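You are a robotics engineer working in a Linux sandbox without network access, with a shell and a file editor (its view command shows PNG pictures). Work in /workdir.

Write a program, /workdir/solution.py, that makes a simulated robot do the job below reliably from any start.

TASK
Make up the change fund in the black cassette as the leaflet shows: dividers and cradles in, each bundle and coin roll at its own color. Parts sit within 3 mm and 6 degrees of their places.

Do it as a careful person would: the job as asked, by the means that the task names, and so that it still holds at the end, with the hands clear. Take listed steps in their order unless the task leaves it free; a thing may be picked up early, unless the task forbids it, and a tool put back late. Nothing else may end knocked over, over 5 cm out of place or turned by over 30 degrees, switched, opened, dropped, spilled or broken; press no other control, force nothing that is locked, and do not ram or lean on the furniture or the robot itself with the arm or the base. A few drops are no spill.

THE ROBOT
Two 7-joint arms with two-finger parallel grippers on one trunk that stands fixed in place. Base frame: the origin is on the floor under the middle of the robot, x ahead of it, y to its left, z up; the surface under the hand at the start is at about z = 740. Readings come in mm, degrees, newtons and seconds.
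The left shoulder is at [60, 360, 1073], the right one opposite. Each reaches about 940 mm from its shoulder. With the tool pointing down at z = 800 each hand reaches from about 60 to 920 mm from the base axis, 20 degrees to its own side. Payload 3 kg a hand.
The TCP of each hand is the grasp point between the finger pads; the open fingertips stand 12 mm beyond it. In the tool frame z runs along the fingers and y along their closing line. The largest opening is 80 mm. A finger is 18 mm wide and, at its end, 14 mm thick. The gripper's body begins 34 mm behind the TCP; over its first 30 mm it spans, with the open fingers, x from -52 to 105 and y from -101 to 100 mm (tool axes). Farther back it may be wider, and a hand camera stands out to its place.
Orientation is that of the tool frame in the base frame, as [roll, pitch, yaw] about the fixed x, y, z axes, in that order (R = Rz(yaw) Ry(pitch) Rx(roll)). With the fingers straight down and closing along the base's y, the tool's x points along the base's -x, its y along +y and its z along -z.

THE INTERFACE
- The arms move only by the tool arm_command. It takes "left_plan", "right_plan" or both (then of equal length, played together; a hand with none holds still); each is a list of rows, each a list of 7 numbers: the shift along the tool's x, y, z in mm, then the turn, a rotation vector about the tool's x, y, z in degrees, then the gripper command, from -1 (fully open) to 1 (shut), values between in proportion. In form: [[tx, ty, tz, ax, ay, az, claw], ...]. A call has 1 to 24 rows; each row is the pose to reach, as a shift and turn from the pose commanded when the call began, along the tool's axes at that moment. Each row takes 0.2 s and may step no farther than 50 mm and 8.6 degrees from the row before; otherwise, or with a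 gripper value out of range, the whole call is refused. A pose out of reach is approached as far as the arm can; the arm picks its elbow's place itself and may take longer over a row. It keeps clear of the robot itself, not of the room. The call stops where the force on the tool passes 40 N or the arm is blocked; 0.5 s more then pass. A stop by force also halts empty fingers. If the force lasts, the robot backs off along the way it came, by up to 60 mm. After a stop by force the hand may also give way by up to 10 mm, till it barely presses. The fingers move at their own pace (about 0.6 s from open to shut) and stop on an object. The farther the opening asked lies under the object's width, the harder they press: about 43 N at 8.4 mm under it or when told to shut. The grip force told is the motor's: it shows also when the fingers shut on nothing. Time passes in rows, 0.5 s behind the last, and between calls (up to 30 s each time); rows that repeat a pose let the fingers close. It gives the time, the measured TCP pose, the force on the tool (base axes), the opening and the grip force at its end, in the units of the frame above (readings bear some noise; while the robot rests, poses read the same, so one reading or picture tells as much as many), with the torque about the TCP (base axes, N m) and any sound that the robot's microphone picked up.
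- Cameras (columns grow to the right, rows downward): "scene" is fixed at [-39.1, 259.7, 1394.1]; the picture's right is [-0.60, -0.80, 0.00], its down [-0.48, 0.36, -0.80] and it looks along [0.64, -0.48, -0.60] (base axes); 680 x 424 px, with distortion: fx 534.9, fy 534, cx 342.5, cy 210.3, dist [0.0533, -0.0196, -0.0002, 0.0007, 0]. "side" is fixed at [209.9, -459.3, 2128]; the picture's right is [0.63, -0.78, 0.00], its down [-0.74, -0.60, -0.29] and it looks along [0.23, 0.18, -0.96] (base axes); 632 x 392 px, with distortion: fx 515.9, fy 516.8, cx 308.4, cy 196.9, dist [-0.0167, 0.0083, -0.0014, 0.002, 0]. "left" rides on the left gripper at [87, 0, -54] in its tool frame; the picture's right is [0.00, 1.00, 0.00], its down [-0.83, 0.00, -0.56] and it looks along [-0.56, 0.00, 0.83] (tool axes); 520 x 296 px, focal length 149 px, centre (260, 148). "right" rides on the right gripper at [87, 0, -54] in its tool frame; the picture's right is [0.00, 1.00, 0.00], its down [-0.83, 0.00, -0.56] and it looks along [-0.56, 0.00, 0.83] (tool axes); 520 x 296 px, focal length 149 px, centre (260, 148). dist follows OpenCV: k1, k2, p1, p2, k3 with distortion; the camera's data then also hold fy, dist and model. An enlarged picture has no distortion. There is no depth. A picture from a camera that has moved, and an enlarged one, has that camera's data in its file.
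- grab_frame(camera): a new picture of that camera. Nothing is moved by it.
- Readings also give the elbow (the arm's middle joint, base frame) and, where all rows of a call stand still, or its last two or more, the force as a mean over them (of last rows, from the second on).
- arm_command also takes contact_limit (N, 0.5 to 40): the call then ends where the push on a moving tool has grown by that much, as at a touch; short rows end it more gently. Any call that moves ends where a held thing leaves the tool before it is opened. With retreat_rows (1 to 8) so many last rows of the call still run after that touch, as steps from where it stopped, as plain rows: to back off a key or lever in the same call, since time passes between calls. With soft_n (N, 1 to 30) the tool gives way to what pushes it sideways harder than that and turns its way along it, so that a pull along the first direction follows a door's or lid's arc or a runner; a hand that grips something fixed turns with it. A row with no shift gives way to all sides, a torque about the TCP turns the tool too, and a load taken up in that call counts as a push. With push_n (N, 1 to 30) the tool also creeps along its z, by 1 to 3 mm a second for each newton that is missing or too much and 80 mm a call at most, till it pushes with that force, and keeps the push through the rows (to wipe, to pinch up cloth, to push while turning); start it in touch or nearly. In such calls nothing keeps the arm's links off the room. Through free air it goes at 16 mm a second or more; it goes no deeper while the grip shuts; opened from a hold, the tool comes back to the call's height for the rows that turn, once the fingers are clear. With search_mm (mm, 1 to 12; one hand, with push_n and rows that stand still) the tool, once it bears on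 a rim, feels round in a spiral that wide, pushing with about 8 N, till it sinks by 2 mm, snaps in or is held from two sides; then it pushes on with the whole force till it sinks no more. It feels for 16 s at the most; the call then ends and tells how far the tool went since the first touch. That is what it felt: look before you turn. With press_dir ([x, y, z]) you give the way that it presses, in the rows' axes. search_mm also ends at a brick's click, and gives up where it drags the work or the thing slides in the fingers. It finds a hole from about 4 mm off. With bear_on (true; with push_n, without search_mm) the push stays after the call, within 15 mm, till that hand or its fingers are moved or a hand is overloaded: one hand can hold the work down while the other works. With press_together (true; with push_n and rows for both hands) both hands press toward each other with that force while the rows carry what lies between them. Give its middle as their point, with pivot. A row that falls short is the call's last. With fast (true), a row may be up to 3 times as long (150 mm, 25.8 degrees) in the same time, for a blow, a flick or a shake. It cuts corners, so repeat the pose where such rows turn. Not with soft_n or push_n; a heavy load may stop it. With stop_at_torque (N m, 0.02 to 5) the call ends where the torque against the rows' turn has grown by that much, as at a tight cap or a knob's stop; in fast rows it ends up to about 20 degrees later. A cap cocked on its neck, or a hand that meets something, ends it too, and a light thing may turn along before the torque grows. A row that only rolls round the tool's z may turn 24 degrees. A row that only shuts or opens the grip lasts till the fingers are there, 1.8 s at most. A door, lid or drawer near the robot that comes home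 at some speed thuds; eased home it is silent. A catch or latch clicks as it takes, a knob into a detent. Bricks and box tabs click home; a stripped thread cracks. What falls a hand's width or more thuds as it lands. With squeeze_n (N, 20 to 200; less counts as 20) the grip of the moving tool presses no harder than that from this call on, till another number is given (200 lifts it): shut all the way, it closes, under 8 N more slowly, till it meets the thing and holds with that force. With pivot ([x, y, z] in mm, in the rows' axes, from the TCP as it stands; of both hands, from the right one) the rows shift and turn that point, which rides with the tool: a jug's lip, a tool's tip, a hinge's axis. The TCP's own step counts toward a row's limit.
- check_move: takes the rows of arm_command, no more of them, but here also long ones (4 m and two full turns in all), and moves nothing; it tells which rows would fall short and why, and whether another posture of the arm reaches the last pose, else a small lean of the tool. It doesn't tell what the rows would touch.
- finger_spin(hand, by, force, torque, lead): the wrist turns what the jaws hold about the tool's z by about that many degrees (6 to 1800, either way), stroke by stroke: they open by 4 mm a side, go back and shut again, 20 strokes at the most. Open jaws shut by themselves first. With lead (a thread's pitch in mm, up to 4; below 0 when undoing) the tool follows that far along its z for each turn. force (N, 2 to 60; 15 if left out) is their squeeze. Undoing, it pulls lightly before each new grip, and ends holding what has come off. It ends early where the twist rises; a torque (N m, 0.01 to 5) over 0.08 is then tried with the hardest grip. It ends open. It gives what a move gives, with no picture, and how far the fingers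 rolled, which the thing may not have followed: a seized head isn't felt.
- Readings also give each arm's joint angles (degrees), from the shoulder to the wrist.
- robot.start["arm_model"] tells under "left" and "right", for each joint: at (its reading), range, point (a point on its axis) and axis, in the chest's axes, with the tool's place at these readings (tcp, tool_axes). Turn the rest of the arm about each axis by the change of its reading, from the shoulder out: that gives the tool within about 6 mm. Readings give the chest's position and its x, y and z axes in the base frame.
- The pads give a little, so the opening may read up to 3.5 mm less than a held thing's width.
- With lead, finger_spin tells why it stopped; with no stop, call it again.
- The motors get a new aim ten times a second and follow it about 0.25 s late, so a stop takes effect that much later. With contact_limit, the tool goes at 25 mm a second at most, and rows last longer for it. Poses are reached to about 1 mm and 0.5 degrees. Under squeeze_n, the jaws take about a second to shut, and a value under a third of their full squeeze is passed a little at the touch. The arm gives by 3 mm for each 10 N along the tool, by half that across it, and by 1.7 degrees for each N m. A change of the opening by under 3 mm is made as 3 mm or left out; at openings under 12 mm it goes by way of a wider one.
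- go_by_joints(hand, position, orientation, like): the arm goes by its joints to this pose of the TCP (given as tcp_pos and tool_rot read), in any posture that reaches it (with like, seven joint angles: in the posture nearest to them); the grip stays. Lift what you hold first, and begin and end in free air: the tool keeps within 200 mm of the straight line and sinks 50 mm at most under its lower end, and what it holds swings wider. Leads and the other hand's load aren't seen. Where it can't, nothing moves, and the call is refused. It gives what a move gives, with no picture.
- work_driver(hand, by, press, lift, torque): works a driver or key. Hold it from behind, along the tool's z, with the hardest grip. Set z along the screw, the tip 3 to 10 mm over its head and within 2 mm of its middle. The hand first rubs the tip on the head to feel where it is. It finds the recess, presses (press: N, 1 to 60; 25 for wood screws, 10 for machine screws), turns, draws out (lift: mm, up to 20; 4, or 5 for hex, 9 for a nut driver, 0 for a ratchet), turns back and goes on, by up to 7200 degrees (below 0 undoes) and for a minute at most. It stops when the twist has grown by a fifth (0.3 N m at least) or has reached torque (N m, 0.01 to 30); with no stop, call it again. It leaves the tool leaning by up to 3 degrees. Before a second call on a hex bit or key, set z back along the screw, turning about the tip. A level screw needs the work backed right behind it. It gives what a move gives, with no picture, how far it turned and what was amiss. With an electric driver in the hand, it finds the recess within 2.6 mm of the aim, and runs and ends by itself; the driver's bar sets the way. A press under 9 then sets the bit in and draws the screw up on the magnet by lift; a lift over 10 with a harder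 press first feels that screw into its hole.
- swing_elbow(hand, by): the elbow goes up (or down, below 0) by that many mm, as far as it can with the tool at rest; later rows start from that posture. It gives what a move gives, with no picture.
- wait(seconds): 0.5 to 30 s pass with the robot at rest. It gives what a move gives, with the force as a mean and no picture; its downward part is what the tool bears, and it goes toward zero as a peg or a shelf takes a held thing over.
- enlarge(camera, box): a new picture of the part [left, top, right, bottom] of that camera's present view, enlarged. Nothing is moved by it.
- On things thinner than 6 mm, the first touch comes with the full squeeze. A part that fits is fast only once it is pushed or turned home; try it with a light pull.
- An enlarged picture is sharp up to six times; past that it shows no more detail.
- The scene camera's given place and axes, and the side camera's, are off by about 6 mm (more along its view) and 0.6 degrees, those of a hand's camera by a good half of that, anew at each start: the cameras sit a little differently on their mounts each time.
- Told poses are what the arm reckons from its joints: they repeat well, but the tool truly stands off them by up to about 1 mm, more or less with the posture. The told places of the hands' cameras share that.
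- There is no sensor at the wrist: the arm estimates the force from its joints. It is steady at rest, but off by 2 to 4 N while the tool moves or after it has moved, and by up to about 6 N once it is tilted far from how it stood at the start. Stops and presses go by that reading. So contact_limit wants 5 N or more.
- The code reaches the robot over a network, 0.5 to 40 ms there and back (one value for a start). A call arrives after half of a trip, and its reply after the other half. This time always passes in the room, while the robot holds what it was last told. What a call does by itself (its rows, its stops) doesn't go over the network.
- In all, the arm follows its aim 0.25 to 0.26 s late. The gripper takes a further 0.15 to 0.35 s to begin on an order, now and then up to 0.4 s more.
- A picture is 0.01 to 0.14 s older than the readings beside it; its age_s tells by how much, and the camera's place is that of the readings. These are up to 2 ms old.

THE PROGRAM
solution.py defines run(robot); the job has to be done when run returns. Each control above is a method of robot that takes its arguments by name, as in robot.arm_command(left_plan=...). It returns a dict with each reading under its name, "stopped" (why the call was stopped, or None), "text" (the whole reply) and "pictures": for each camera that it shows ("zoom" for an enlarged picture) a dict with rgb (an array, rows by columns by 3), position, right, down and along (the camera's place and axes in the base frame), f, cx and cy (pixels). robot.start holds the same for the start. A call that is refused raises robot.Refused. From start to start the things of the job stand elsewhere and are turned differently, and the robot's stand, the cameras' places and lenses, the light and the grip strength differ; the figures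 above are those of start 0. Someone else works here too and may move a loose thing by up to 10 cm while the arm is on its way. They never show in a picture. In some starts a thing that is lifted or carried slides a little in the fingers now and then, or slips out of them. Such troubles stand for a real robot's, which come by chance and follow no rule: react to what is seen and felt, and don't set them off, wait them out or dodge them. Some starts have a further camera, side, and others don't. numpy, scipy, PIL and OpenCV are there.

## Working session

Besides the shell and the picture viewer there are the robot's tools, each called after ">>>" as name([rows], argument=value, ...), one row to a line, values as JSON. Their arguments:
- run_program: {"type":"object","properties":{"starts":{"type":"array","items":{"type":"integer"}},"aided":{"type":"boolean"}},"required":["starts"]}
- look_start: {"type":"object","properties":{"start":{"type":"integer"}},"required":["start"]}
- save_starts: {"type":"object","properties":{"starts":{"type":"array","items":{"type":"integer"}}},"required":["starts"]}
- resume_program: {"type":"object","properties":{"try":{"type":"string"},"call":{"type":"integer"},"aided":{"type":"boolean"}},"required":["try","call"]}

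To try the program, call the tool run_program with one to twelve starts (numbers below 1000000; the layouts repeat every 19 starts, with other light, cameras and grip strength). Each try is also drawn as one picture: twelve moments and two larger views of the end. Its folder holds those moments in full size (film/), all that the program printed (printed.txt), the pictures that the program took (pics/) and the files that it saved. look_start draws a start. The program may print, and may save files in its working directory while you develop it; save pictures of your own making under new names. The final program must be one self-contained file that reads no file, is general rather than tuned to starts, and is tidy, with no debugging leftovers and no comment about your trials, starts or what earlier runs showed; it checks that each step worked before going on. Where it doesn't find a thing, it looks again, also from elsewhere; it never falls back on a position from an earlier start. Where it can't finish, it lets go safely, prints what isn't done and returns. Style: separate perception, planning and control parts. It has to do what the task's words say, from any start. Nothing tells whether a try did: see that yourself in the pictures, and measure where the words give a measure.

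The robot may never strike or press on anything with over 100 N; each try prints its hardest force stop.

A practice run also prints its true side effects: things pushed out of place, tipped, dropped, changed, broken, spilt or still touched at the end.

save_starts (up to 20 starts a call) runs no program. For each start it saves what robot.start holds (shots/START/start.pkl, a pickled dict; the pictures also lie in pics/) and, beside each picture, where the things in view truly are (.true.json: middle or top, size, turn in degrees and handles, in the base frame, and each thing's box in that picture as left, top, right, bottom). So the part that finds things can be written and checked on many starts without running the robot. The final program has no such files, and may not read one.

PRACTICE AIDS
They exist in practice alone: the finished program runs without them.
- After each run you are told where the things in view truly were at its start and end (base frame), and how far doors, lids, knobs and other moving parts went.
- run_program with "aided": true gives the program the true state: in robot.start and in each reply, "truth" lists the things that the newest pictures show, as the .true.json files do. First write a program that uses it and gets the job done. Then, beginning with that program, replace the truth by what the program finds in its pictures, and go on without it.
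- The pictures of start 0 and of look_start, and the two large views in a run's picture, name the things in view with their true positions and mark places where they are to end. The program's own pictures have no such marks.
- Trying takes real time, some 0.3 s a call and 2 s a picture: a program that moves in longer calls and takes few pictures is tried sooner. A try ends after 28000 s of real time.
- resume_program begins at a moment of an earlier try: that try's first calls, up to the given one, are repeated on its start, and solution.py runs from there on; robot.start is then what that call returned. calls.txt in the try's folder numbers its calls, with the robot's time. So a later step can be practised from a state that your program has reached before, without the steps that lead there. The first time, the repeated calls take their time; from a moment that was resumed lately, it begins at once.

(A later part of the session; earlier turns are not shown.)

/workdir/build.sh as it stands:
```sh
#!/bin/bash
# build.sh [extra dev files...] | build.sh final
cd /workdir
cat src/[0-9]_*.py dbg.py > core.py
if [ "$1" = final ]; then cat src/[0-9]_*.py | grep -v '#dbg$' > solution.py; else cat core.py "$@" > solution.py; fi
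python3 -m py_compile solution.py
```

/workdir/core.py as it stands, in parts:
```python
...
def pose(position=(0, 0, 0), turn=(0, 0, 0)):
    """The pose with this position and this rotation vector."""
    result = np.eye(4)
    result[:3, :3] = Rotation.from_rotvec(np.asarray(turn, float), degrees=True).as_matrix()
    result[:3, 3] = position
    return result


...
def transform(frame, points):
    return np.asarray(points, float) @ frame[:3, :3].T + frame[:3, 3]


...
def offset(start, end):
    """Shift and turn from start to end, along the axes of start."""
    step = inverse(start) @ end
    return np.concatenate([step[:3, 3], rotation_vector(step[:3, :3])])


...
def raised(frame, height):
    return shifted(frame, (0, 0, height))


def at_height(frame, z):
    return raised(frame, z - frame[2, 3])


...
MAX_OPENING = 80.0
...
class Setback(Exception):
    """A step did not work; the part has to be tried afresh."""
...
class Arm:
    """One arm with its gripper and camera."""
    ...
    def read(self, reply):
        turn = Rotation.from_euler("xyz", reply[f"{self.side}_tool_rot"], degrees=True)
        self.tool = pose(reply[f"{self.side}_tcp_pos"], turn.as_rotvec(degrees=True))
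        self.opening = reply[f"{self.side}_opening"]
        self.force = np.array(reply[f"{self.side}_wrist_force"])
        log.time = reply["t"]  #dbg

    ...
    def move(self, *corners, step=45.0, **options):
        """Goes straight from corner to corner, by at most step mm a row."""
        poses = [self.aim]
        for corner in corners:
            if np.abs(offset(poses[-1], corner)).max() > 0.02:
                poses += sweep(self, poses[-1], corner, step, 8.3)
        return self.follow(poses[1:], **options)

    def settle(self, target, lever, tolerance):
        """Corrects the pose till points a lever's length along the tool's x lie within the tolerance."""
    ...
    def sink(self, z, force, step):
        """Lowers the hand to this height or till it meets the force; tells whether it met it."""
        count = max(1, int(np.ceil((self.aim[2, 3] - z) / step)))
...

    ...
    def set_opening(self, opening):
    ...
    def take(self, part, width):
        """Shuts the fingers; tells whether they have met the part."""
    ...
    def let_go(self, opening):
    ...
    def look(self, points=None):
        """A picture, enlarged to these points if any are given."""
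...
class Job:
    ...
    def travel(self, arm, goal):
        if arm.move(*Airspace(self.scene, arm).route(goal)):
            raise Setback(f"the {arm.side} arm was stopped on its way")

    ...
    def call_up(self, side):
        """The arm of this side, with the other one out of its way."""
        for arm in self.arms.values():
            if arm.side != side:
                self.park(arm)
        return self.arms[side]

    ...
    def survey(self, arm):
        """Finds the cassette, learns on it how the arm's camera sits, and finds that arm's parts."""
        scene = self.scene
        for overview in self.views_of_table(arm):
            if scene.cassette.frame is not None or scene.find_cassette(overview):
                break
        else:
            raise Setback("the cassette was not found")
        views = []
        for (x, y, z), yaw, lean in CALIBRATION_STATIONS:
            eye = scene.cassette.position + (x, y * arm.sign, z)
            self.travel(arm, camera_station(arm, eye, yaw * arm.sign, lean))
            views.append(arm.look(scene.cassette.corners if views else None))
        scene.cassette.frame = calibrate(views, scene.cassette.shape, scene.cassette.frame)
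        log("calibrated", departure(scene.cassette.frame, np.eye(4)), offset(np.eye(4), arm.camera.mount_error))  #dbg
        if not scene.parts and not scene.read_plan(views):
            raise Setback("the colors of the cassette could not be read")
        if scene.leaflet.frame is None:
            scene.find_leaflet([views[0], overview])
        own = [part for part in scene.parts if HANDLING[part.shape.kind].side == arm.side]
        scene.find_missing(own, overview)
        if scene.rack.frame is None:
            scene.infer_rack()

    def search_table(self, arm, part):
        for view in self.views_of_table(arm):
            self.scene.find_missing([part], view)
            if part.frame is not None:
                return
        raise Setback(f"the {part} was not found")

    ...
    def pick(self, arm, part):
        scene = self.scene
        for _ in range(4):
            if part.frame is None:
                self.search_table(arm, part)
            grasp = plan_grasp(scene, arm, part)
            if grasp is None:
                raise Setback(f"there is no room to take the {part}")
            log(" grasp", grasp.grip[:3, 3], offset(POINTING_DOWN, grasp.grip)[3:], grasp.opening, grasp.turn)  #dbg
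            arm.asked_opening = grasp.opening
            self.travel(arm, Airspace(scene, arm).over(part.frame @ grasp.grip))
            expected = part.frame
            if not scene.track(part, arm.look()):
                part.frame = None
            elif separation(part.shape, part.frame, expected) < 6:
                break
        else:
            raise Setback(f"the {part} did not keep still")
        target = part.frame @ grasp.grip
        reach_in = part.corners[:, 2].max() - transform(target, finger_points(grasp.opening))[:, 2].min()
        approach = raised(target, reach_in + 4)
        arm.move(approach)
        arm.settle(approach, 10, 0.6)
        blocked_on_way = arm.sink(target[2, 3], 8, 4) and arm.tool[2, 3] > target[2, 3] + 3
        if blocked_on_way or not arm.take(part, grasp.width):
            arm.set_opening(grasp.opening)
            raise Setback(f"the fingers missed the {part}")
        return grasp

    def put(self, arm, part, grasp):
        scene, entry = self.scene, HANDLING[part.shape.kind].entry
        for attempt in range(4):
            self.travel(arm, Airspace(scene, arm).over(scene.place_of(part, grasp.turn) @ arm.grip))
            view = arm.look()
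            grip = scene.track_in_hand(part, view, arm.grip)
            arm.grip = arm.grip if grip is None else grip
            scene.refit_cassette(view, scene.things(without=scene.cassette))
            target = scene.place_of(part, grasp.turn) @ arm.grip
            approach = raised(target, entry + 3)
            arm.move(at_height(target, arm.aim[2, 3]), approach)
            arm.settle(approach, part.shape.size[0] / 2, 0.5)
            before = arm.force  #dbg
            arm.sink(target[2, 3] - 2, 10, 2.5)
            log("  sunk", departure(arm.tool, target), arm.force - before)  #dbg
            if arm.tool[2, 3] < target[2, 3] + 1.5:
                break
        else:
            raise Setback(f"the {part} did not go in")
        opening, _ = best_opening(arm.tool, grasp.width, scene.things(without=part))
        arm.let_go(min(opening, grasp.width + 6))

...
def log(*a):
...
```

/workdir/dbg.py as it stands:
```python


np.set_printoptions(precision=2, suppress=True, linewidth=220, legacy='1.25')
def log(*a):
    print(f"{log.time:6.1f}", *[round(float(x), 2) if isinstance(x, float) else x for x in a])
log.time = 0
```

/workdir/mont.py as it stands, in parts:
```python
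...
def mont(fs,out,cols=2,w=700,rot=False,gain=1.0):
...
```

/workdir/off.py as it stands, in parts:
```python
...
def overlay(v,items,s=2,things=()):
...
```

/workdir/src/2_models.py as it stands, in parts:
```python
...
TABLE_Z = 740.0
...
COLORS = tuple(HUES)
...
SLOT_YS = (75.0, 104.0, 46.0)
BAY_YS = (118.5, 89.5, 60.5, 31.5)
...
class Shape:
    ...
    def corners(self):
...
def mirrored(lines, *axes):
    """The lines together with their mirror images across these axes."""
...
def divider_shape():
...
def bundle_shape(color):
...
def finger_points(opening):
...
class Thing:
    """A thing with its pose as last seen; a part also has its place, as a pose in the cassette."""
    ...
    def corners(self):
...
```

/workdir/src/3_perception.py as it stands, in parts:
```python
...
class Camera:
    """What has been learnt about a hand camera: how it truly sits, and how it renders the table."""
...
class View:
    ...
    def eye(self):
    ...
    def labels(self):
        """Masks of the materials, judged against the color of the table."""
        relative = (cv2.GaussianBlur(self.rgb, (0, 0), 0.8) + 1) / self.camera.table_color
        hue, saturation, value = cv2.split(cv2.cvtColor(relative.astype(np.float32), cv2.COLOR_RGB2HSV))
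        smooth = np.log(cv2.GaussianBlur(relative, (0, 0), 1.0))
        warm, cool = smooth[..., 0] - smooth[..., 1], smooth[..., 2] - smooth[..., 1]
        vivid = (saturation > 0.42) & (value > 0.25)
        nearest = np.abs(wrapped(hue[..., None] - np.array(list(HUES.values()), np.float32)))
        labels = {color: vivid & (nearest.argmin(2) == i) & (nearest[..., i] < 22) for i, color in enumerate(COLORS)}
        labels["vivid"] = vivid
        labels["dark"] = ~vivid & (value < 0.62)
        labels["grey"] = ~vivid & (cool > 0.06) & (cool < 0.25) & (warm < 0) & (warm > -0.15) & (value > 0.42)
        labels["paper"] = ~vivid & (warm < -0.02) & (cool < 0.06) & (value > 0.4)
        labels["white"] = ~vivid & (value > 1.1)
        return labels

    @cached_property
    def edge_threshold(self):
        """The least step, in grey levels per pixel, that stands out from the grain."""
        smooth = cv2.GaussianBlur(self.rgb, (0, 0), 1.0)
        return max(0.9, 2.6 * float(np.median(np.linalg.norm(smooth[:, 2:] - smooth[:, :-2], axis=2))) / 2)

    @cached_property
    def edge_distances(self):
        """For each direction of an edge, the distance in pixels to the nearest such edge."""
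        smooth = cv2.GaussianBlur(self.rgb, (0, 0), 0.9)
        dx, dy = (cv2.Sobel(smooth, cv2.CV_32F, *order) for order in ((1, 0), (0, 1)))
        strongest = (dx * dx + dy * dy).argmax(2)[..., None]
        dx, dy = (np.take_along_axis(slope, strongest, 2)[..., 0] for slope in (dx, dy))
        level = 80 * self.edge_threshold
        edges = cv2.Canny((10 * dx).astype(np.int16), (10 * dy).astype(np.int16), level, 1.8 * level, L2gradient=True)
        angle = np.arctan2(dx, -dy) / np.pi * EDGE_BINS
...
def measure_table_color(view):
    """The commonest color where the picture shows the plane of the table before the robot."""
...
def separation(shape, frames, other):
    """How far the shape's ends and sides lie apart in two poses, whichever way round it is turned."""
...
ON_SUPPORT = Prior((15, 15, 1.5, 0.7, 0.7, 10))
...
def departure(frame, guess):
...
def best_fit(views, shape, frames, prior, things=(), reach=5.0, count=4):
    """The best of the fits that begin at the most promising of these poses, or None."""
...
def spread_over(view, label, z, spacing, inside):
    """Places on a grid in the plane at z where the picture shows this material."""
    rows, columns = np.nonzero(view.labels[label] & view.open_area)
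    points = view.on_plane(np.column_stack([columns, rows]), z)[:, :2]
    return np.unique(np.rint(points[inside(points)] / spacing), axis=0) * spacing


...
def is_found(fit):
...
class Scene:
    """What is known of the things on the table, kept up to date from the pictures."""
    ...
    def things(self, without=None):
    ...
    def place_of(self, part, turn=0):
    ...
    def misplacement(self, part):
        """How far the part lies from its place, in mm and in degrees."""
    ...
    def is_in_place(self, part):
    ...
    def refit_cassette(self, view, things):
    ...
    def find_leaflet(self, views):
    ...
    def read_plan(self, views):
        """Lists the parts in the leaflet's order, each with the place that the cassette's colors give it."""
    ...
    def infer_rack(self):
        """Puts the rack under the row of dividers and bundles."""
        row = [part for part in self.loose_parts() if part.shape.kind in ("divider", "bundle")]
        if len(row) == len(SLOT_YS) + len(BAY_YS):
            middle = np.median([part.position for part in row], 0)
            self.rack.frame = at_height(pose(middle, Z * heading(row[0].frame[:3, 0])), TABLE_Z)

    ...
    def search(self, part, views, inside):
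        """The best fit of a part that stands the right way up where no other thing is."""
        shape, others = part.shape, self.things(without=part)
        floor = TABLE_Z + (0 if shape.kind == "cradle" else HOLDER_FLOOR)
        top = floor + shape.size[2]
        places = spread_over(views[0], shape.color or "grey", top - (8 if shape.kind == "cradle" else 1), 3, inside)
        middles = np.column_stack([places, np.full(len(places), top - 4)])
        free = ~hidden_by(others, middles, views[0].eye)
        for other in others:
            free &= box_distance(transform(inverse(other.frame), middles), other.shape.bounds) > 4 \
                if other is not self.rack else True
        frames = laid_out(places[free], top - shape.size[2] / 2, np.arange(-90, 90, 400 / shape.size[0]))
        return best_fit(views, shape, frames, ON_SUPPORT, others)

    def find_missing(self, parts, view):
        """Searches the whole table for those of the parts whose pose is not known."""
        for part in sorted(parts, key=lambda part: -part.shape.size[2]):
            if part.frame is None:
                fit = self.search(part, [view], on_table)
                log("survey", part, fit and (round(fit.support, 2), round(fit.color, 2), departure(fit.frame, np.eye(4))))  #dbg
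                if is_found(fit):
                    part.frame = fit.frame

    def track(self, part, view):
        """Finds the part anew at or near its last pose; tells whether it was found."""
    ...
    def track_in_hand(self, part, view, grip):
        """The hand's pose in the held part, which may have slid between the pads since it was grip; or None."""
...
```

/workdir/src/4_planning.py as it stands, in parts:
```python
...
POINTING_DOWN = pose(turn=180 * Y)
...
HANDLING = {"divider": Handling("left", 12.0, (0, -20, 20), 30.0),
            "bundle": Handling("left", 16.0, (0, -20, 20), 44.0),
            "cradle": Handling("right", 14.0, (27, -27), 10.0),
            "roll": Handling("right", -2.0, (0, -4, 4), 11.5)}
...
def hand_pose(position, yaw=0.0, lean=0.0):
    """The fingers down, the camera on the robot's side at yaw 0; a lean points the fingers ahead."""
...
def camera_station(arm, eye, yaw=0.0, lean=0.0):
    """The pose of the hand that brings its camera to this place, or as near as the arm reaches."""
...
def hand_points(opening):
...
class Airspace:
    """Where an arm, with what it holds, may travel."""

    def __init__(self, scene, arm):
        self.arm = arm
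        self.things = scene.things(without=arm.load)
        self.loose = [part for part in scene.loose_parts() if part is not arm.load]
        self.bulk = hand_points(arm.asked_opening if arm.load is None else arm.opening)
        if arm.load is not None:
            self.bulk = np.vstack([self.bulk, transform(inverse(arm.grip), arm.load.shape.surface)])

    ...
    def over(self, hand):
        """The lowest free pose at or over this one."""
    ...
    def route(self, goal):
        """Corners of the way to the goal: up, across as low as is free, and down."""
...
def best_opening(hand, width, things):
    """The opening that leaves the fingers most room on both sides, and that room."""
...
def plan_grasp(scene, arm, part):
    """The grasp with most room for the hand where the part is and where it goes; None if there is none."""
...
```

View /workdir/runs/008_start3/film.png

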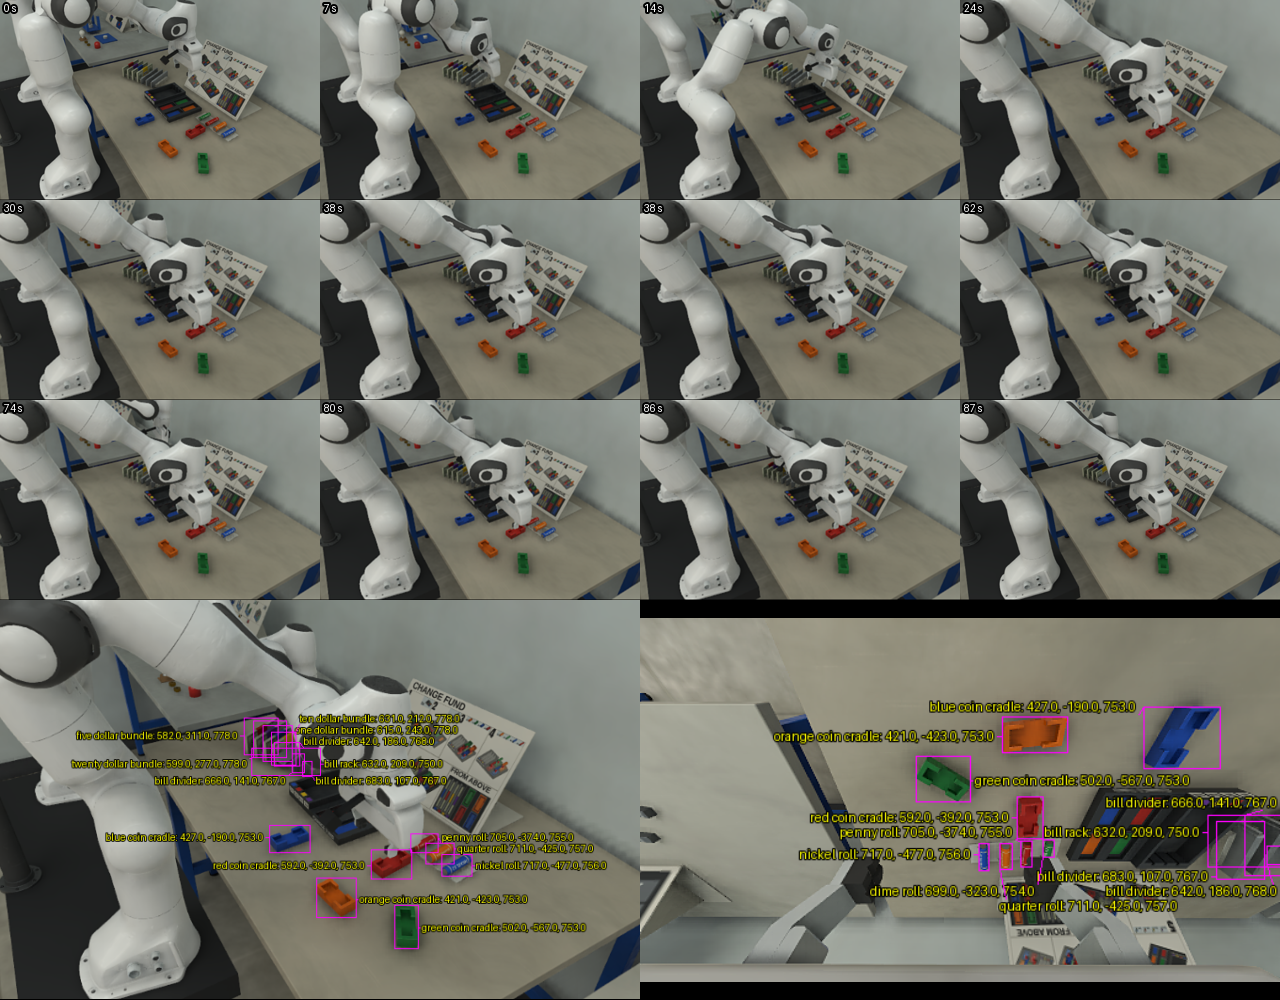

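```bash
cd /workdir && tail -22 runs/008_start3/calls.txt; ls runs/008_start3/pics/*.png runs/008_start3/film
```

```text
26 35.0 s enlarge
27 37.6 s arm_command
28 38.6 s wait
29 38.6 s enlarge
30 41.0 s arm_command
31 42.1 s wait
32 42.1 s enlarge
33 61.7 s arm_command
34 65.0 s arm_command
35 66.0 s wait
36 66.0 s grab_frame
37 74.0 s arm_command
38 75.1 s wait
39 75.1 s grab_frame
40 80.5 s arm_command
41 81.5 s wait
42 81.5 s grab_frame
43 82.5 s arm_command
44 84.0 s arm_command
45 84.9 s arm_command
46 85.9 s wait
47 87.4 s arm_command
runs/008_start3/pics/000_left.png
runs/008_start3/pics/000_right.png
runs/008_start3/pics/000_scene.png
runs/008_start3/pics/000_side.png
runs/008_start3/pics/004_right.png
runs/008_start3/pics/008_right.png
runs/008_start3/pics/011_zoom.png
runs/008_start3/pics/015_zoom.png
runs/008_start3/pics/018_zoom.png
runs/008_start3/pics/023_left.png
runs/008_start3/pics/027_left.png
runs/008_start3/pics/030_zoom.png
runs/008_start3/pics/034_zoom.png
runs/008_start3/pics/037_zoom.png
runs/008_start3/pics/042_left.png
runs/008_start3/pics/046_left.png
runs/008_start3/pics/050_left.png

runs/008_start3/film:
00_0s.png
01_7s.png
02_14s.png
03_24s.png
04_30s.png
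05_38s.png
06_38s.png
07_62s.png
08_74s.png
09_80s.png
10_86s.png
11_87s.png
```

```bash
cd /workdir && python3 mont.py v/a.png 2 780 1.2 runs/008_start3/pics/{023_left,046_left,050_left,008_right}.png
```

```text
(no output)
```

View /workdir/v/a.png

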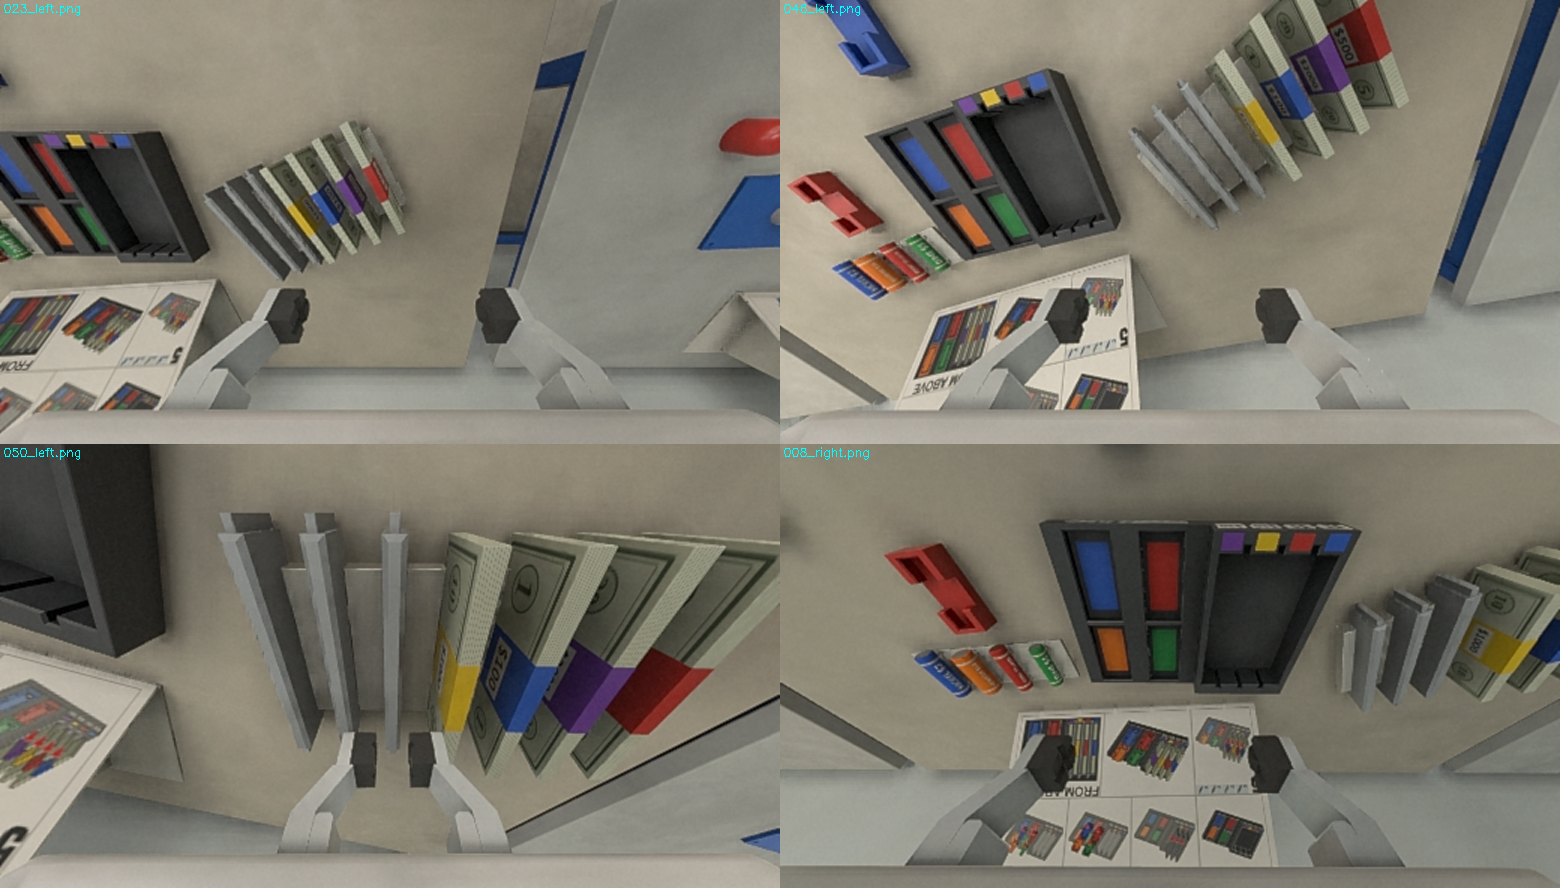

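```bash
cd /workdir && cat > solution.py <<'EOF'
def run(robot):
    for k in range(10):
        r=robot.arm_command(left_plan=[[0,0,-5,0,0,0,1],[0,0,-10,0,0,0,1]])
        print(r['t'],r['left_tcp_pos'],r['left_opening'],r['left_gripper_force'],r['left_wrist_force'],r['stopped'])
        if r['stopped']: print(r['text'][:600]); break
    robot.grab_frame(camera='left')
EOF
```

```text
(no output)
```

>>> resume_program(try="008_start3", call=46)

```text
start 3: the program ran to its end; ended at 91 s after 6 calls; force stops 0; side effects: none; picture: runs/009_start3/film.png
truly, at the start (base frame, mm): bill divider middle [683.0, 107.0, 767.0], turned 26.0 degrees; bill divider middle [666.0, 141.0, 767.0], turned 26.0 degrees; bill divider middle [649.0, 175.0, 767.0], turned 26.0 degrees; one dollar bundle middle [615.0, 243.0, 778.0], turned 26.0 degrees; five dollar bundle middle [582.0, 311.0, 778.0], turned 26.0 degrees; ten dollar bundle middle [632.0, 209.0, 778.0], turned 26.0 degrees; twenty dollar bundle middle [599.0, 277.0, 778.0], turned 26.0 degrees; red coin cradle middle [592.0, -392.0, 753.0], turned -83.0 degrees; penny roll middle [705.0, -374.0, 755.0], turned -83.0 degrees; blue coin cradle middle [427.0, -190.0, 753.0], turned 91.0 degrees; nickel roll middle [717.0, -477.0, 756.0], turned -83.0 degrees; green coin cradle middle [502.0, -567.0, 753.0], turned -34.0 degrees; dime roll middle [699.0, -323.0, 754.0], turned -83.0 degrees; orange coin cradle middle [421.0, -423.0, 753.0], turned 6.0 degrees; quarter roll middle [711.0, -425.0, 757.0], turned -83.0 degrees; change fund cassette middle [625.0, -130.0, 761.0], turned -90.0 degrees
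truly, at the end (base frame, mm): bill divider middle [683.0, 107.0, 767.0], turned 26.0 degrees; bill divider middle [666.0, 141.0, 767.0], turned 26.0 degrees; bill divider middle [650.0, 175.0, 767.0], turned 26.0 degrees; one dollar bundle middle [615.0, 243.0, 778.0], turned 26.0 degrees; five dollar bundle middle [582.0, 311.0, 778.0], turned 26.0 degrees; ten dollar bundle middle [632.0, 209.0, 778.0], turned 26.0 degrees; twenty dollar bundle middle [599.0, 277.0, 778.0], turned 26.0 degrees; red coin cradle middle [592.0, -392.0, 753.0], turned -83.0 degrees; penny roll middle [705.0, -374.0, 755.0], turned -83.0 degrees; blue coin cradle middle [427.0, -190.0, 753.0], turned 91.0 degrees; nickel roll middle [717.0, -477.0, 756.0], turned -83.0 degrees; green coin cradle middle [502.0, -567.0, 753.0], turned -34.0 degrees; dime roll middle [699.0, -323.0, 754.0], turned -83.0 degrees; orange coin cradle middle [421.0, -423.0, 753.0], turned 6.0 degrees; quarter roll middle [711.0, -425.0, 757.0], turned -83.0 degrees; bill rack middle [632.0, 209.0, 750.0], turned 26.0 degrees
86.8 [648.5, 175.3, 797.0] 11.1 33.9 [-0.5, -1.1, -1.2] None
87.7 [648.4, 175.5, 807.1] 11.1 33.8 [-1.6, -0.3, -0.1] None
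88.6 [648.3, 175.6, 817.4] 11.1 34.0 [0.7, -1.4, 0.1] None
89.5 [648.3, 175.4, 827.7] 11.1 33.6 [0.8, -1.3, -1.8] None
90.7 [648.3, 175.8, 837.0] 0.0 26.6 [-0.1, 1.6, -2.4] stopped in row 2 (left hand): the held thing left the tool; the commanded pose is now the measured one
t: 90.7
left_tcp_pos: [648.3, 175.8, 837.0]
left_tool_rot: [-179.1, 0.6, -153.7]
left_wrist_force: [-0.1, 1.6, -2.4]
left_wrist_torque: [-0.15, -0.05, -0.1]
left_opening: 0.0
left_gripper_force: 26.6
left_joint angles: [21.6, 30.6, -4.3, 113.3, 4.3, 35.3, 40.7]
left_elbow: [278.0, 280.1, 1303.0]
right_tcp_pos: [430.0, -540.2, 1000.7]
right_tool_rot: [-180.0, 0.1, 179.9]
right_wrist_force: [0.9, 0.9, -0.3]
right_wrist_torque: [-0.01, 0.09, -0.09]
right_opening: 80.0
right_gripper_force: 0.0
right_joint angles: [-4.5, -19.4, -21.6, 149.3, -9.3, 49.1, -18.8]
right_elbow: [24.9, -387.9, 1396.7]
le
```

```bash
cd /workdir && python3 - <<'EOF'
p='src/3_perception.py'; s=open(p).read()
s=s.replace('''        labels["white"] = ~vivid & (value > 1.1)
        return labels
''','''        labels["white"] = ~vivid & (value > 1.1)
        labels["table"] = (np.abs(warm) < 0.03) & (np.abs(cool) < 0.05) & (value > 0.6) & (value < 1.3)
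        return labels

    @cached_property
    def table_area(self):
        """The part of the picture that the table top and the things on it take up."""
        bare = (self.labels["table"] & self.open_area).astype(np.uint8)
        bare = cv2.morphologyEx(bare, cv2.MORPH_OPEN, np.ones((7, 7), np.uint8))
        count, patches, stats, _ = cv2.connectedComponentsWithStats(bare)
        area = np.zeros_like(bare)
        if count < 2:
            return area == 0
        sizes = stats[1:, cv2.CC_STAT_AREA]
        large = np.isin(patches, 1 + np.flatnonzero(sizes >= 0.2 * sizes.max())).astype(np.uint8)
        cv2.fillConvexPoly(area, cv2.convexHull(cv2.findNonZero(large)), 1)
        return area.astype(bool)
''')
s=s.replace("rows, columns = np.nonzero(view.labels[label] & view.open_area)","""mask = view.labels[label] & view.open_area
    rows, columns = np.nonzero(mask if label in COLORS else mask & view.table_area)""")
s=s.replace('''        if len(row) == len(SLOT_YS) + len(BAY_YS):
''','''        if row:
''')
s=s.replace('''    def find_missing(self, parts, view):
        """Searches the whole table for those of the parts whose pose is not known."""
        for part in sorted(parts, key=lambda part: -part.shape.size[2]):
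            if part.frame is None:
                fit = self.search(part, [view], on_table)
                log("survey", part, fit and (round(fit.support, 2), round(fit.color, 2), departure(fit.frame, np.eye(4))))  #dbg
                if is_found(fit):
                    part.frame = fit.frame
''','''    def find(self, part, view):
        """Searches the whole table for the part; tells whether it was found."""
        fit = self.search(part, [view], on_table)
        log("survey", part, fit and (round(fit.support, 2), round(fit.color, 2), departure(fit.frame, np.eye(4))))  #dbg
        if is_found(fit):
            part.frame = fit.frame
        return is_found(fit)
''')
s=s.replace("return best_fit(views, shape, frames, ON_SUPPORT, others)","return best_fit(views, shape, frames, ON_SUPPORT, others, count=6)")
open(p,'w').write(s)
EOF
cat > src/6_job.py <<'EOF'


# ======================================================================================
# The job
# ======================================================================================

# Where the left hand's camera goes, with the hand's yaw and lean; the right hand's are mirrored.
FIRST_STATIONS = (((500, 260, 1080), -15, -8), ((480, 0, 1080), -25, -10), ((450, 520, 1080), 10, -8))
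# The same, counted from the cassette.
CALIBRATION_STATIONS = (((-140, 20, 250), 0, 8), ((-70, 140, 200), -55, 0),
                        ((-40, 20, 230), -15, -22), ((-120, -30, 190), 20, 0))
SURVEY_STATIONS = (((-110, 290, 330), 0, -10), ((-20, 240, 260), -15, -5), ((-200, 430, 300), 10, -12),
                   ((-250, 120, 280), -10, -15), ((60, 440, 280), 0, -5), ((-100, 20, 300), -20, -10))
ATTEMPTS = 5


class Job:
    def __init__(self, robot):
        self.scene = Scene()
        self.arms = {side: Arm(robot, side) for side in ("left", "right")}

    # ---- Getting about ----

    def rise(self, arm):
        if arm.move(Airspace(self.scene, arm).over(arm.aim), step=20):
            raise Setback(f"the {arm.side} arm was stopped as it rose")

    def travel(self, arm, goal, opening=None):
        self.rise(arm)
        arm.asked_opening = arm.asked_opening if opening is None else opening
        if arm.move(*Airspace(self.scene, arm).route(goal)):
            raise Setback(f"the {arm.side} arm was stopped on its way")

    def hover(self, arm, hand, opening=None):
        self.travel(arm, Airspace(self.scene, arm, opening).over(hand), opening)

    def park(self, arm):
        rest = hand_pose((430, 540 * arm.sign, TABLE_Z + 260))
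        if np.linalg.norm(offset(arm.tool, rest)) > 5:
            self.travel(arm, rest)

    def call_up(self, side):
        """The arm of this side, with the other one out of its way."""
        for arm in self.arms.values():
            if arm.side != side:
                self.park(arm)
        return self.arms[side]

    def look_from(self, arm, station, origin=np.zeros(3), points=None):
        (x, y, z), yaw, lean = station
        self.travel(arm, camera_station(arm, origin + (x, y * arm.sign, z), yaw * arm.sign, lean), MAX_OPENING)
        view = arm.look(points)
        if arm.camera.table_color is None:
            arm.camera.table_color = measure_table_color(view)
        return view

    # ---- Getting to know the table ----

    def find_cassette(self):
        for station, side in itertools.product(FIRST_STATIONS, self.arms):
            if self.scene.find_cassette(self.look_from(self.call_up(side), station)):
                return side
        raise Setback("the cassette was not found")

    def calibrate(self, arm):
        """Learns on the cassette how the arm's camera sits, and reads the cassette's colors."""
        scene, views = self.scene, []
        for station in CALIBRATION_STATIONS:
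            views.append(self.look_from(arm, station, scene.cassette.position, scene.cassette.corners if views else None))
        scene.cassette.frame = calibrate(views, scene.cassette.shape, scene.cassette.frame)
        log("calibrated", departure(scene.cassette.frame, np.eye(4)), offset(np.eye(4), arm.camera.mount_error))  #dbg
        if not scene.parts and not scene.read_plan(views):
            raise Setback("the colors of the cassette could not be read")
        if scene.leaflet.frame is None:
            scene.find_leaflet(views[:1])

    def survey(self, arm, parts, first_time=False):
        """Looks from one station after another till all these parts are found."""
        for station in SURVEY_STATIONS:
            missing = [part for part in parts if part.frame is None]
            if not missing:
                break
            view = self.look_from(arm, station, self.scene.cassette.position)
            for part in sorted(missing, key=lambda part: -part.shape.size[2]):
                if self.scene.find(part, view) and first_time:
                    self.scene.infer_rack()

    # ---- One part ----

    def pick(self, arm, part):
        scene = self.scene
        for _ in range(4):
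            self.survey(arm, [part])
            if part.frame is None:
                raise Setback(f"the {part} was not found")
            grasp = plan_grasp(scene, arm, part)
            if grasp is None:
                raise Setback(f"there is no room to take the {part}")
            log(" grasp", grasp.grip[:3, 3], offset(POINTING_DOWN, grasp.grip)[3:], grasp.opening, grasp.turn)  #dbg
            self.hover(arm, part.frame @ grasp.grip, grasp.opening)
            expected = part.frame
            if not scene.track(part, arm.look()):
                part.frame = None
            elif separation(part.shape, part.frame, expected) < 6:
                break
        else:
            raise Setback(f"the {part} did not keep still")
        target = part.frame @ grasp.grip
        reach_in = part.corners[:, 2].max() - transform(target, finger_points(grasp.opening))[:, 2].min()
        approach = raised(target, reach_in + 4)
        arm.move(approach)
        arm.settle(approach, 10, 0.6)
        blocked_on_way = arm.sink(target[2, 3], 8, 4) and arm.tool[2, 3] > target[2, 3] + 3
        if blocked_on_way or not arm.take(part, grasp.width):
            arm.set_opening(grasp.opening)
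            raise Setback(f"the fingers missed the {part}")
        return grasp

    def put(self, arm, part, grasp):
        scene, entry = self.scene, HANDLING[part.shape.kind].entry
        for attempt in range(4):
            self.hover(arm, scene.place_of(part, grasp.turn) @ arm.grip)
            view = arm.look()
            grip = scene.track_in_hand(part, view, arm.grip)
            arm.grip = arm.grip if grip is None else grip
            scene.refit_cassette(view, scene.things(without=scene.cassette))
            target = scene.place_of(part, grasp.turn) @ arm.grip
            approach = raised(target, entry + 3)
            arm.move(at_height(target, arm.aim[2, 3]), approach)
            arm.settle(approach, part.shape.size[0] / 2, 0.5)
            before = arm.force  #dbg
            arm.sink(target[2, 3] - 2, 10, 2.5)
            log("  sunk", departure(arm.tool, target), arm.force - before)  #dbg
            if arm.tool[2, 3] < target[2, 3] + 1.5:
                break
        else:
            raise Setback(f"the {part} did not go in")
        opening, _ = best_opening(arm.tool, grasp.width, scene.things(without=part))
        arm.let_go(min(opening, grasp.width + 6))

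    def inspect(self, arm, part):
        self.rise(arm)
        view = arm.look()
        self.scene.refit_cassette(view, self.scene.things(without=self.scene.cassette))
        if not self.scene.track(part, view):
            part.frame = None
        log(" result", part, self.scene.misplacement(part))  #dbg

    def install(self, part):
        arm = self.call_up(HANDLING[part.shape.kind].side)
        log("==", part)  #dbg
        for _ in range(ATTEMPTS):
            try:
                self.put(arm, part, self.pick(arm, part))
                self.inspect(arm, part)
                if self.scene.is_in_place(part):
                    return
            except Dropped as setback:
                print(setback)
                log("DROP at", part.position)  #dbg
                part.frame = None

    def run(self):
        first = self.find_cassette()
        for side in sorted(self.arms, key=lambda side: side != first):
            arm = self.call_up(side)
            self.calibrate(arm)
            self.survey(arm, [part for part in self.scene.parts if HANDLING[part.shape.kind].side == side], True)
        for part in self.scene.parts:
            self.install(part)
        for arm in self.arms.values():
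            self.park(arm)


def run(robot):
    try:
        Job(robot).run()
    except Setback as setback:
        print(setback)
EOF
python3 - <<'EOF'
p='/workdir/src/4_planning.py'; s=open(p).read()
s=s.replace("def __init__(self, scene, arm):\n        self.arm = arm","def __init__(self, scene, arm, opening=None):\n        self.arm = arm")
s=s.replace("hand_points(arm.asked_opening if arm.load is None else arm.opening)","hand_points(max(arm.opening, arm.asked_opening) if opening is None else opening)")
open(p,'w').write(s)
EOF
./build.sh; cat > t2.py <<'EOF'
from off import *
cam=Camera(); cam.mount_error=pose([-1.56,-0.6,-2.59],[0.04,0.08,0.08])
ims=[]
for f in ('023','046','027'):
    v=view(f'runs/008_start3/pics/{f}_left.png',cam)
    sc=Scene(); sc.cassette.frame=pose((625,-130,740))
    sc.parts=[Thing(bundle_shape(c),place=pose()) for c in('red','blue','yellow','purple')]+[Thing(divider_shape(),place=pose()) for _ in range(3)]
    for p in sc.parts:
        t=time.time()
        if sc.find(p,v): sc.infer_rack()
        print('      ',round(time.time()-t,1))
    im=overlay(v,[(p.shape,p.frame) for p in sc.parts if p.frame is not None],things=sc.things())
    im[cv2.resize(v.table_area.astype(np.uint8),None,fx=2,fy=2)==0]//=2; ims.append(im)
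mont(ims,'v/a.png',2,780)
EOF
python3 t2.py
```

```text
   0.0 survey red bundle (0.91, 1.0, array([580.71, 311.27, 777.01,   0.45,  -0.14,  26.35]))
       0.4
   0.0 survey blue bundle (0.95, 1.0, array([614.95, 242.58, 776.53,  -0.58,  -0.22,  26.27]))
       0.7
   0.0 survey yellow bundle (0.94, 1.0, array([631.49, 208.72, 776.85,  -0.4 ,   0.04,  26.15]))
       0.2
   0.0 survey purple bundle (0.93, 0.99, array([597.7 , 277.02, 777.25,  -0.35,  -0.19,  26.35]))
       0.1
   0.0 survey divider (0.87, 0.63, array([647.57, 174.87, 766.41,  -0.14,   0.04,  26.19]))
       0.5
   0.0 survey divider (0.92, 0.56, array([681.18, 106.87, 766.45,  -0.28,   0.12,  26.13]))
       0.4
   0.0 survey divider (0.88, 0.58, array([664.73, 140.66, 766.61,  -0.4 ,   0.02,  26.14]))
       0.4
   0.0 survey red bundle (0.87, 0.8, array([581.21, 309.49, 778.15,  -1.89,   0.32,  26.89]))
       0.5
   0.0 survey blue bundle (0.91, 0.99, array([614.83, 243.61, 776.87,   0.51,   0.19,  26.4 ]))
       0.7
   0.0 survey yellow bundle (0.88, 1.0, array([631.69, 209.16, 777.45,   0.28,  -0.1 ,  26.28]))
       0.1
   0.0 survey purple bundle (0.94, 1.0, array([597.95, 277.93, 776.66,   0.42,   0.37,  26.49]))
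       0.2
   0.0 survey divider (0.78, 1.0, array([682.3 , 107.18, 767.73,  -0.42,  -0.24,  26.39]))
       0.5
   0.0 survey divider (0.65, 1.0, array([648.57, 175.23, 766.61,   0.17,   0.18,  26.41]))
       0.4
   0.0 survey divider (0.5, 1.0, array([657.52, 137.25, 766.68,  -0.06,   0.09,  26.25]))
       0.3
   0.0 survey red bundle (0.49, 0.67, array([ 801.57, -182.13,  778.01,    0.01,    0.01,  -13.51]))
       0.5
   0.0 survey blue bundle (0.85, 0.75, array([615.77, 244.51, 777.18,   0.35,   0.2 ,  26.42]))
       0.4
   0.0 survey yellow bundle (0.97, 0.94, array([632.19, 209.34, 777.52,   0.05,   0.34,  26.68]))
       0.2
   0.0 survey purple bundle (0.44, 0.81, array([593.71, 248.52, 777.89,  -0.09,  -0.19,  75.59]))
       0.1
   0.0 survey divider (0.96, 1.0, array([648.26, 173.68, 767.92,   0.05,   0.33,  26.53]))
       0.7
   0.0 survey divider (0.93, 0.97, array([665.64, 140.53, 766.77,  -0.19,   0.14,  26.37]))
       0.6
   0.0 survey divider (0.89, 0.98, array([681.85, 105.92, 767.14,  -0.18,   0.17,  26.43]))
       0.5
```

>>> run_program(starts=[0])

```text
start 0: the program ran to its end; ended at 146 s after 109 calls; force stops 0; side effects: none; picture: runs/010_start0/film.png
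truly, at the start (base frame, mm): bill divider middle [545.0, -38.0, 767.0], turned -1.0 degrees; bill divider middle [546.0, 0.0, 767.0], turned -1.0 degrees; bill divider middle [547.0, 38.0, 767.0], turned -1.0 degrees; one dollar bundle middle [548.0, 114.0, 778.0], turned -1.0 degrees; five dollar bundle middle [549.0, 190.0, 778.0], turned -1.0 degrees; ten dollar bundle middle [547.0, 76.0, 778.0], turned -1.0 degrees; twenty dollar bundle middle [549.0, 152.0, 778.0], turned -1.0 degrees; red coin cradle middle [618.0, -580.0, 753.0], turned -143.0 degrees; penny roll middle [721.0, -491.0, 755.0], turned -86.0 degrees; blue coin cradle middle [609.0, -454.0, 753.0], turned -108.0 degrees; nickel roll middle [728.0, -594.0, 756.0], turned -86.0 degrees; green coin cradle middle [455.0, -642.0, 753.0], turned 141.0 degrees; dime roll middle [717.0, -440.0, 754.0], turned -86.0 degrees; orange coin cradle middle [398.0, -407.0, 753.0], turned -88.0 degrees; quarter roll middle [724.0, -542.0, 757.0], turned -86.0 degrees; bill rack middle [547.0, 76.0, 750.0], turned -1.0 degrees
truly, at the end (base frame, mm): bill divider middle [625.0, -155.0, 770.0], turned 0.0 degrees; bill divider middle [545.0, -7.0, 776.0], turned -1.0 degrees; bill divider middle [547.0, 38.0, 767.0], turned -1.0 degrees; one dollar bundle middle [548.0, 114.0, 778.0], turned -1.0 degrees; five dollar bundle middle [549.0, 190.0, 778.0], turned -1.0 degrees; ten dollar bundle middle [547.0, 76.0, 778.0], turned -1.0 degrees; twenty dollar bundle middle [549.0, 152.0, 778.0], turned -1.0 degrees; red coin cradle middle [618.0, -580.0, 753.0], turned -143.0 degrees; penny roll middle [721.0, -491.0, 755.0], turned -86.0 degrees; blue coin cradle middle [609.0, -454.0, 753.0], turned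 -108.0 degrees; nickel roll middle [728.0, -594.0, 756.0], turned -86.0 degrees; green coin cradle middle [455.0, -642.0, 753.0], turned 141.0 degrees; dime roll middle [717.0, -440.0, 754.0], turned -86.0 degrees; orange coin cradle middle [398.0, -407.0, 753.0], turned -88.0 degrees; quarter roll middle [724.0, -542.0, 757.0], turned -86.0 degrees; bill rack middle [547.0, 76.0, 750.0], turned -1.0 degrees
0.3 0.4 0.8]
  77.2     stop: stopped in row 4 (left hand): the held thing left the tool; the commanded pose is now the measured one miss [ 0.3   0.11 38.7  -0.18  0.09 -0.08] F [0.  1.1 0.7] op 0.0
the divider slipped out of the fingers
  77.2 DROP at [544.4  -36.94 819.04]
  81.0 survey divider (0.84, 0.88, array([546.11, -37.51, 767.52,  -0.09,  -0.09,  -1.14]))
  81.0  grasp [ 0.  0. 22.] [0. 0. 0.] 24.0 0
  84.5   track 0.88 1.0 [ 1.06 -0.54 -0.86 -1.16 -0.65 -0.1 ]
  85.6     settle [ 0.41 -0.12  0.07 -0.16  0.07 -0.06] 0.41
  89.3     opening 0.0 10.8 10.8 [ 0.1 -0.5  1.9]
  94.3   in hand 0.95 1.0 [ 0.61  0.36 -1.84 -0.71  1.09  0.15]
  94.3   cassette 0.93 0.98 [ 1.45 -0.7   0.69 -0.16 -0.17  0.04]
  95.5     settle [ 0.02 -0.4  -0.13  0.1   0.14 -0.1 ] 0.55
  96.3     settle [ 0.02 -0.2  -0.13  0.1   0.14 -0.1 ] 0.35
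  99.6   sunk [ 0.12 -0.2  -1.83  0.    0.14 -0.1 ] [ 0.5 -0.6  1.6]
 102.1     opening 18.0 18.0 18.0 [-0.1 -0.6  2.1]
 104.3   cassette 0.98 1.0 [-0.24  0.15  0.09 -0.05  0.01  0.03]
 104.3   track 0.92 1.0 [ 0.01  0.2   1.1   0.06 -0.58  0.01]
 104.3  result divider (0.85890007171818, 0.47194372728475376)
 104.3 == divider
 104.3  grasp [ 0.  0. 22.] [0. 0. 0.] 24.0 0
 108.0   track 0.85 1.0 [ 0.63 -0.45 -0.22 -0.61 -0.16 -0.17]
 109.0     settle [-0.19 -0.22  0.45  0.03 -0.3   0.34] 0.28
 112.5     opening 0.0 10.8 10.8 [0.9 0.  1.6]
 114.0     stop: stopped in row 5 (left hand): the held thing left the tool; the commanded pose is now the measured one miss [ 0.5   0.15 17.19 -0.01 -0.33  0.13] F [0.4 1.1 0.8] op 0.0
the divider slipped out of the fingers
 114.0 DROP at [546.04   0.1  840.42]
 116.6 survey divider (0.4, 1.0, array([547.8 ,  -7.  , 766.91,  -0.06,  -0.04,  -8.18]))
 119.7 survey divider (0.58, 1.0, array([535.65, -20.35, 767.2 ,   0.23,  -0.15,  -0.4 ]))
 123.7 survey divider (0.56, 1.0, array([546.63, -11.35, 767.06,   0.01,  -0.14,  -0.83]))
 129.1 survey divider (0.53, 1.0, array([545.11,  27.33, 767.01,   0.07,   0.02, -11.16]))
 134.0 survey divider (0.54, 0.63, array([932.97, -54.26, 766.95,  -0.29,   0.07, -31.12]))
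 138.9 survey divider (0.77, 0.79, array([546.44,  -9.71, 766.4 ,   0.01,   0.09,  -1.01]))
 138.9  grasp [ 0.  0. 22.] [0. 0. 0.] 28.0 0
 142.9   track 0.36 1.0 [-1.64  0.96  0.35  1.83  1.28 -0.25]
 142.9   searched 0.39 0.85 [-39.33  -8.08   1.07   0.09  -0.14  -0.08]
 146.2 survey divider (0.6, 1.0, array([960.51,  13.68, 766.91,  -0.79,  -0.01,  -3.87]))
there is no room to take the divider
```

```bash
cd /workdir && head -32 runs/010_start0/printed.txt | cut -c1-200; ls runs/010_start0/pics/*left.png | tr '\n' ' '
```

```text
  20.0 calibrated [ 624.87 -229.6   740.16   -0.01    0.08   -0.12] [ 0.53  0.51 -2.17  0.16  0.25  0.24]
  20.0 leaflet (0.8426966292134831, 1.0, array([ 863.04, -309.4 ,  739.98,   -1.51,   32.29,    4.91]))
  24.2 survey blue bundle (0.93, 1.0, array([548.22, 115.01, 778.  ,   0.3 ,  -0.23,  -1.11]))
  24.2 survey red bundle (0.85, 1.0, array([549.36, 191.36, 777.16,   0.1 ,   0.29,  -0.85]))
  24.2 survey yellow bundle (0.99, 1.0, array([546.77,  77.4 , 778.36,   1.37,   0.04,  -1.36]))
  24.2 survey purple bundle (0.89, 1.0, array([548.65, 153.27, 777.83,   0.44,   0.12,  -0.91]))
  24.2 survey divider (0.76, 0.98, array([545.3 , -37.5 , 767.62,  -0.55,  -0.01,  -1.05]))
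  24.2 survey divider (0.62, 1.0, array([545.78,   0.79, 767.34,  -0.13,  -0.13,  -0.88]))
  24.2 survey divider (0.56, 1.0, array([547.33,  36.73, 766.38,  -0.21,   0.04,  -3.04]))
  29.7 survey divider (0.59, 1.0, array([548.87,  34.68, 767.04,   0.01,   0.1 ,   1.99]))
  33.5 survey divider (0.5, 1.0, array([471.29, 450.41, 767.69,  -0.06,  -0.27,  -0.12]))
  38.6 survey divider (0.89, 1.0, array([547.56,  38.45, 767.19,   0.03,   0.01,  -1.01]))
  58.0 calibrated [ 623.58 -228.74  739.44    0.14    0.25   -0.14] [ 0.83 -1.49  3.6  -0.43  0.25  0.13]
  62.0 survey orange cradle (0.7, 0.93, array([ 404.86, -411.36,  752.94,   -0.  ,    0.08,    1.79]))
  62.0 survey green cradle (0.91, 1.0, array([ 453.89, -639.14,  753.49,   -0.16,   -0.47,   51.62]))
  62.0 survey blue cradle (0.92, 0.99, array([ 608.15, -452.23,  753.1 ,    0.4 ,   -0.35,  -18.25]))
  62.0 survey red cradle (0.92, 1.0, array([ 617.17, -578.07,  752.51,    0.7 ,   -0.13,  -52.85]))
  62.0 survey orange roll (0.79, 0.96, array([ 723.93, -540.97,  757.1 ,   -0.  ,    0.08,    1.64]))
  62.0 survey blue roll (0.92, 0.89, array([ 726.06, -591.55,  755.53,    0.  ,    0.08,    5.52]))
  62.0 survey red roll (0.92, 1.0, array([ 720.  , -489.8 ,  754.29,   -0.01,    0.14,    3.81]))
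  62.0 survey green roll (0.86, 0.55, array([ 716.93, -439.24,  754.08,   -0.  ,    0.05,    2.92]))
  65.4 == divider
  65.4  grasp [ 0.  0. 22.] [0. 0. 0.] 24.0 0
  70.8   track 0.86 1.0 [-0.   -0.04  0.32  0.33  0.29 -0.03]
  71.9     settle [ 0.19  0.76 -0.18 -0.08 -0.18 -0.02] 0.76
  72.6     settle [-0.01 -0.54 -0.68 -0.08 -0.28  0.08] 0.56
  76.1     opening 0.0 10.8 10.8 [0.3 0.4 0.8]
  77.2     stop: stopped in row 4 (left hand): the held thing left the tool; the commanded pose is now the measured one miss [ 0.3   0.11 38.7  -0.18  0.09 -0.08] F [0.  1.1 0.7] op 0.0
the divider slipped out of the fingers
  77.2 DROP at [544.4  -36.94 819.04]
  81.0 survey divider (0.84, 0.88, array([546.11, -37.51, 767.52,  -0.09,  -0.09,  -1.14]))
  81.0  grasp [ 0.  0. 22.] [0. 0. 0.] 24.0 0
runs/010_start0/pics/000_left.png runs/010_start0/pics/004_left.png runs/010_start0/pics/008_left.png runs/010_start0/pics/022_left.png runs/010_start0/pics/026_left.png runs/010_start0/pics/029_left.png runs/010_start0/pics/033_left.png runs/010_start0/pics/058_left.png runs/010_start0/pics/070_left.png runs/010_start0/pics/073_left.png runs/010_start0/pics/083_left.png runs/010_start0/pics/092_left.png runs/010_start0/pics/096_left.png runs/010_start0/pics/105_left.png runs/010_start0/pics/108_left.png runs/010_start0/pics/112_left.png runs/010_start0/pics/116_left.png runs/010_start0/pics/119_left.png runs/010_start0/pics/123_left.png runs/010_start0/pics/126_left.png runs/010_start0/pics/130_left.png 
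```

```bash
cd /workdir && python3 mont.py v/a.png 2 780 1.3 runs/010_start0/pics/{083,092,096,112,116,126}_left.png
```

```text
(no output)
```

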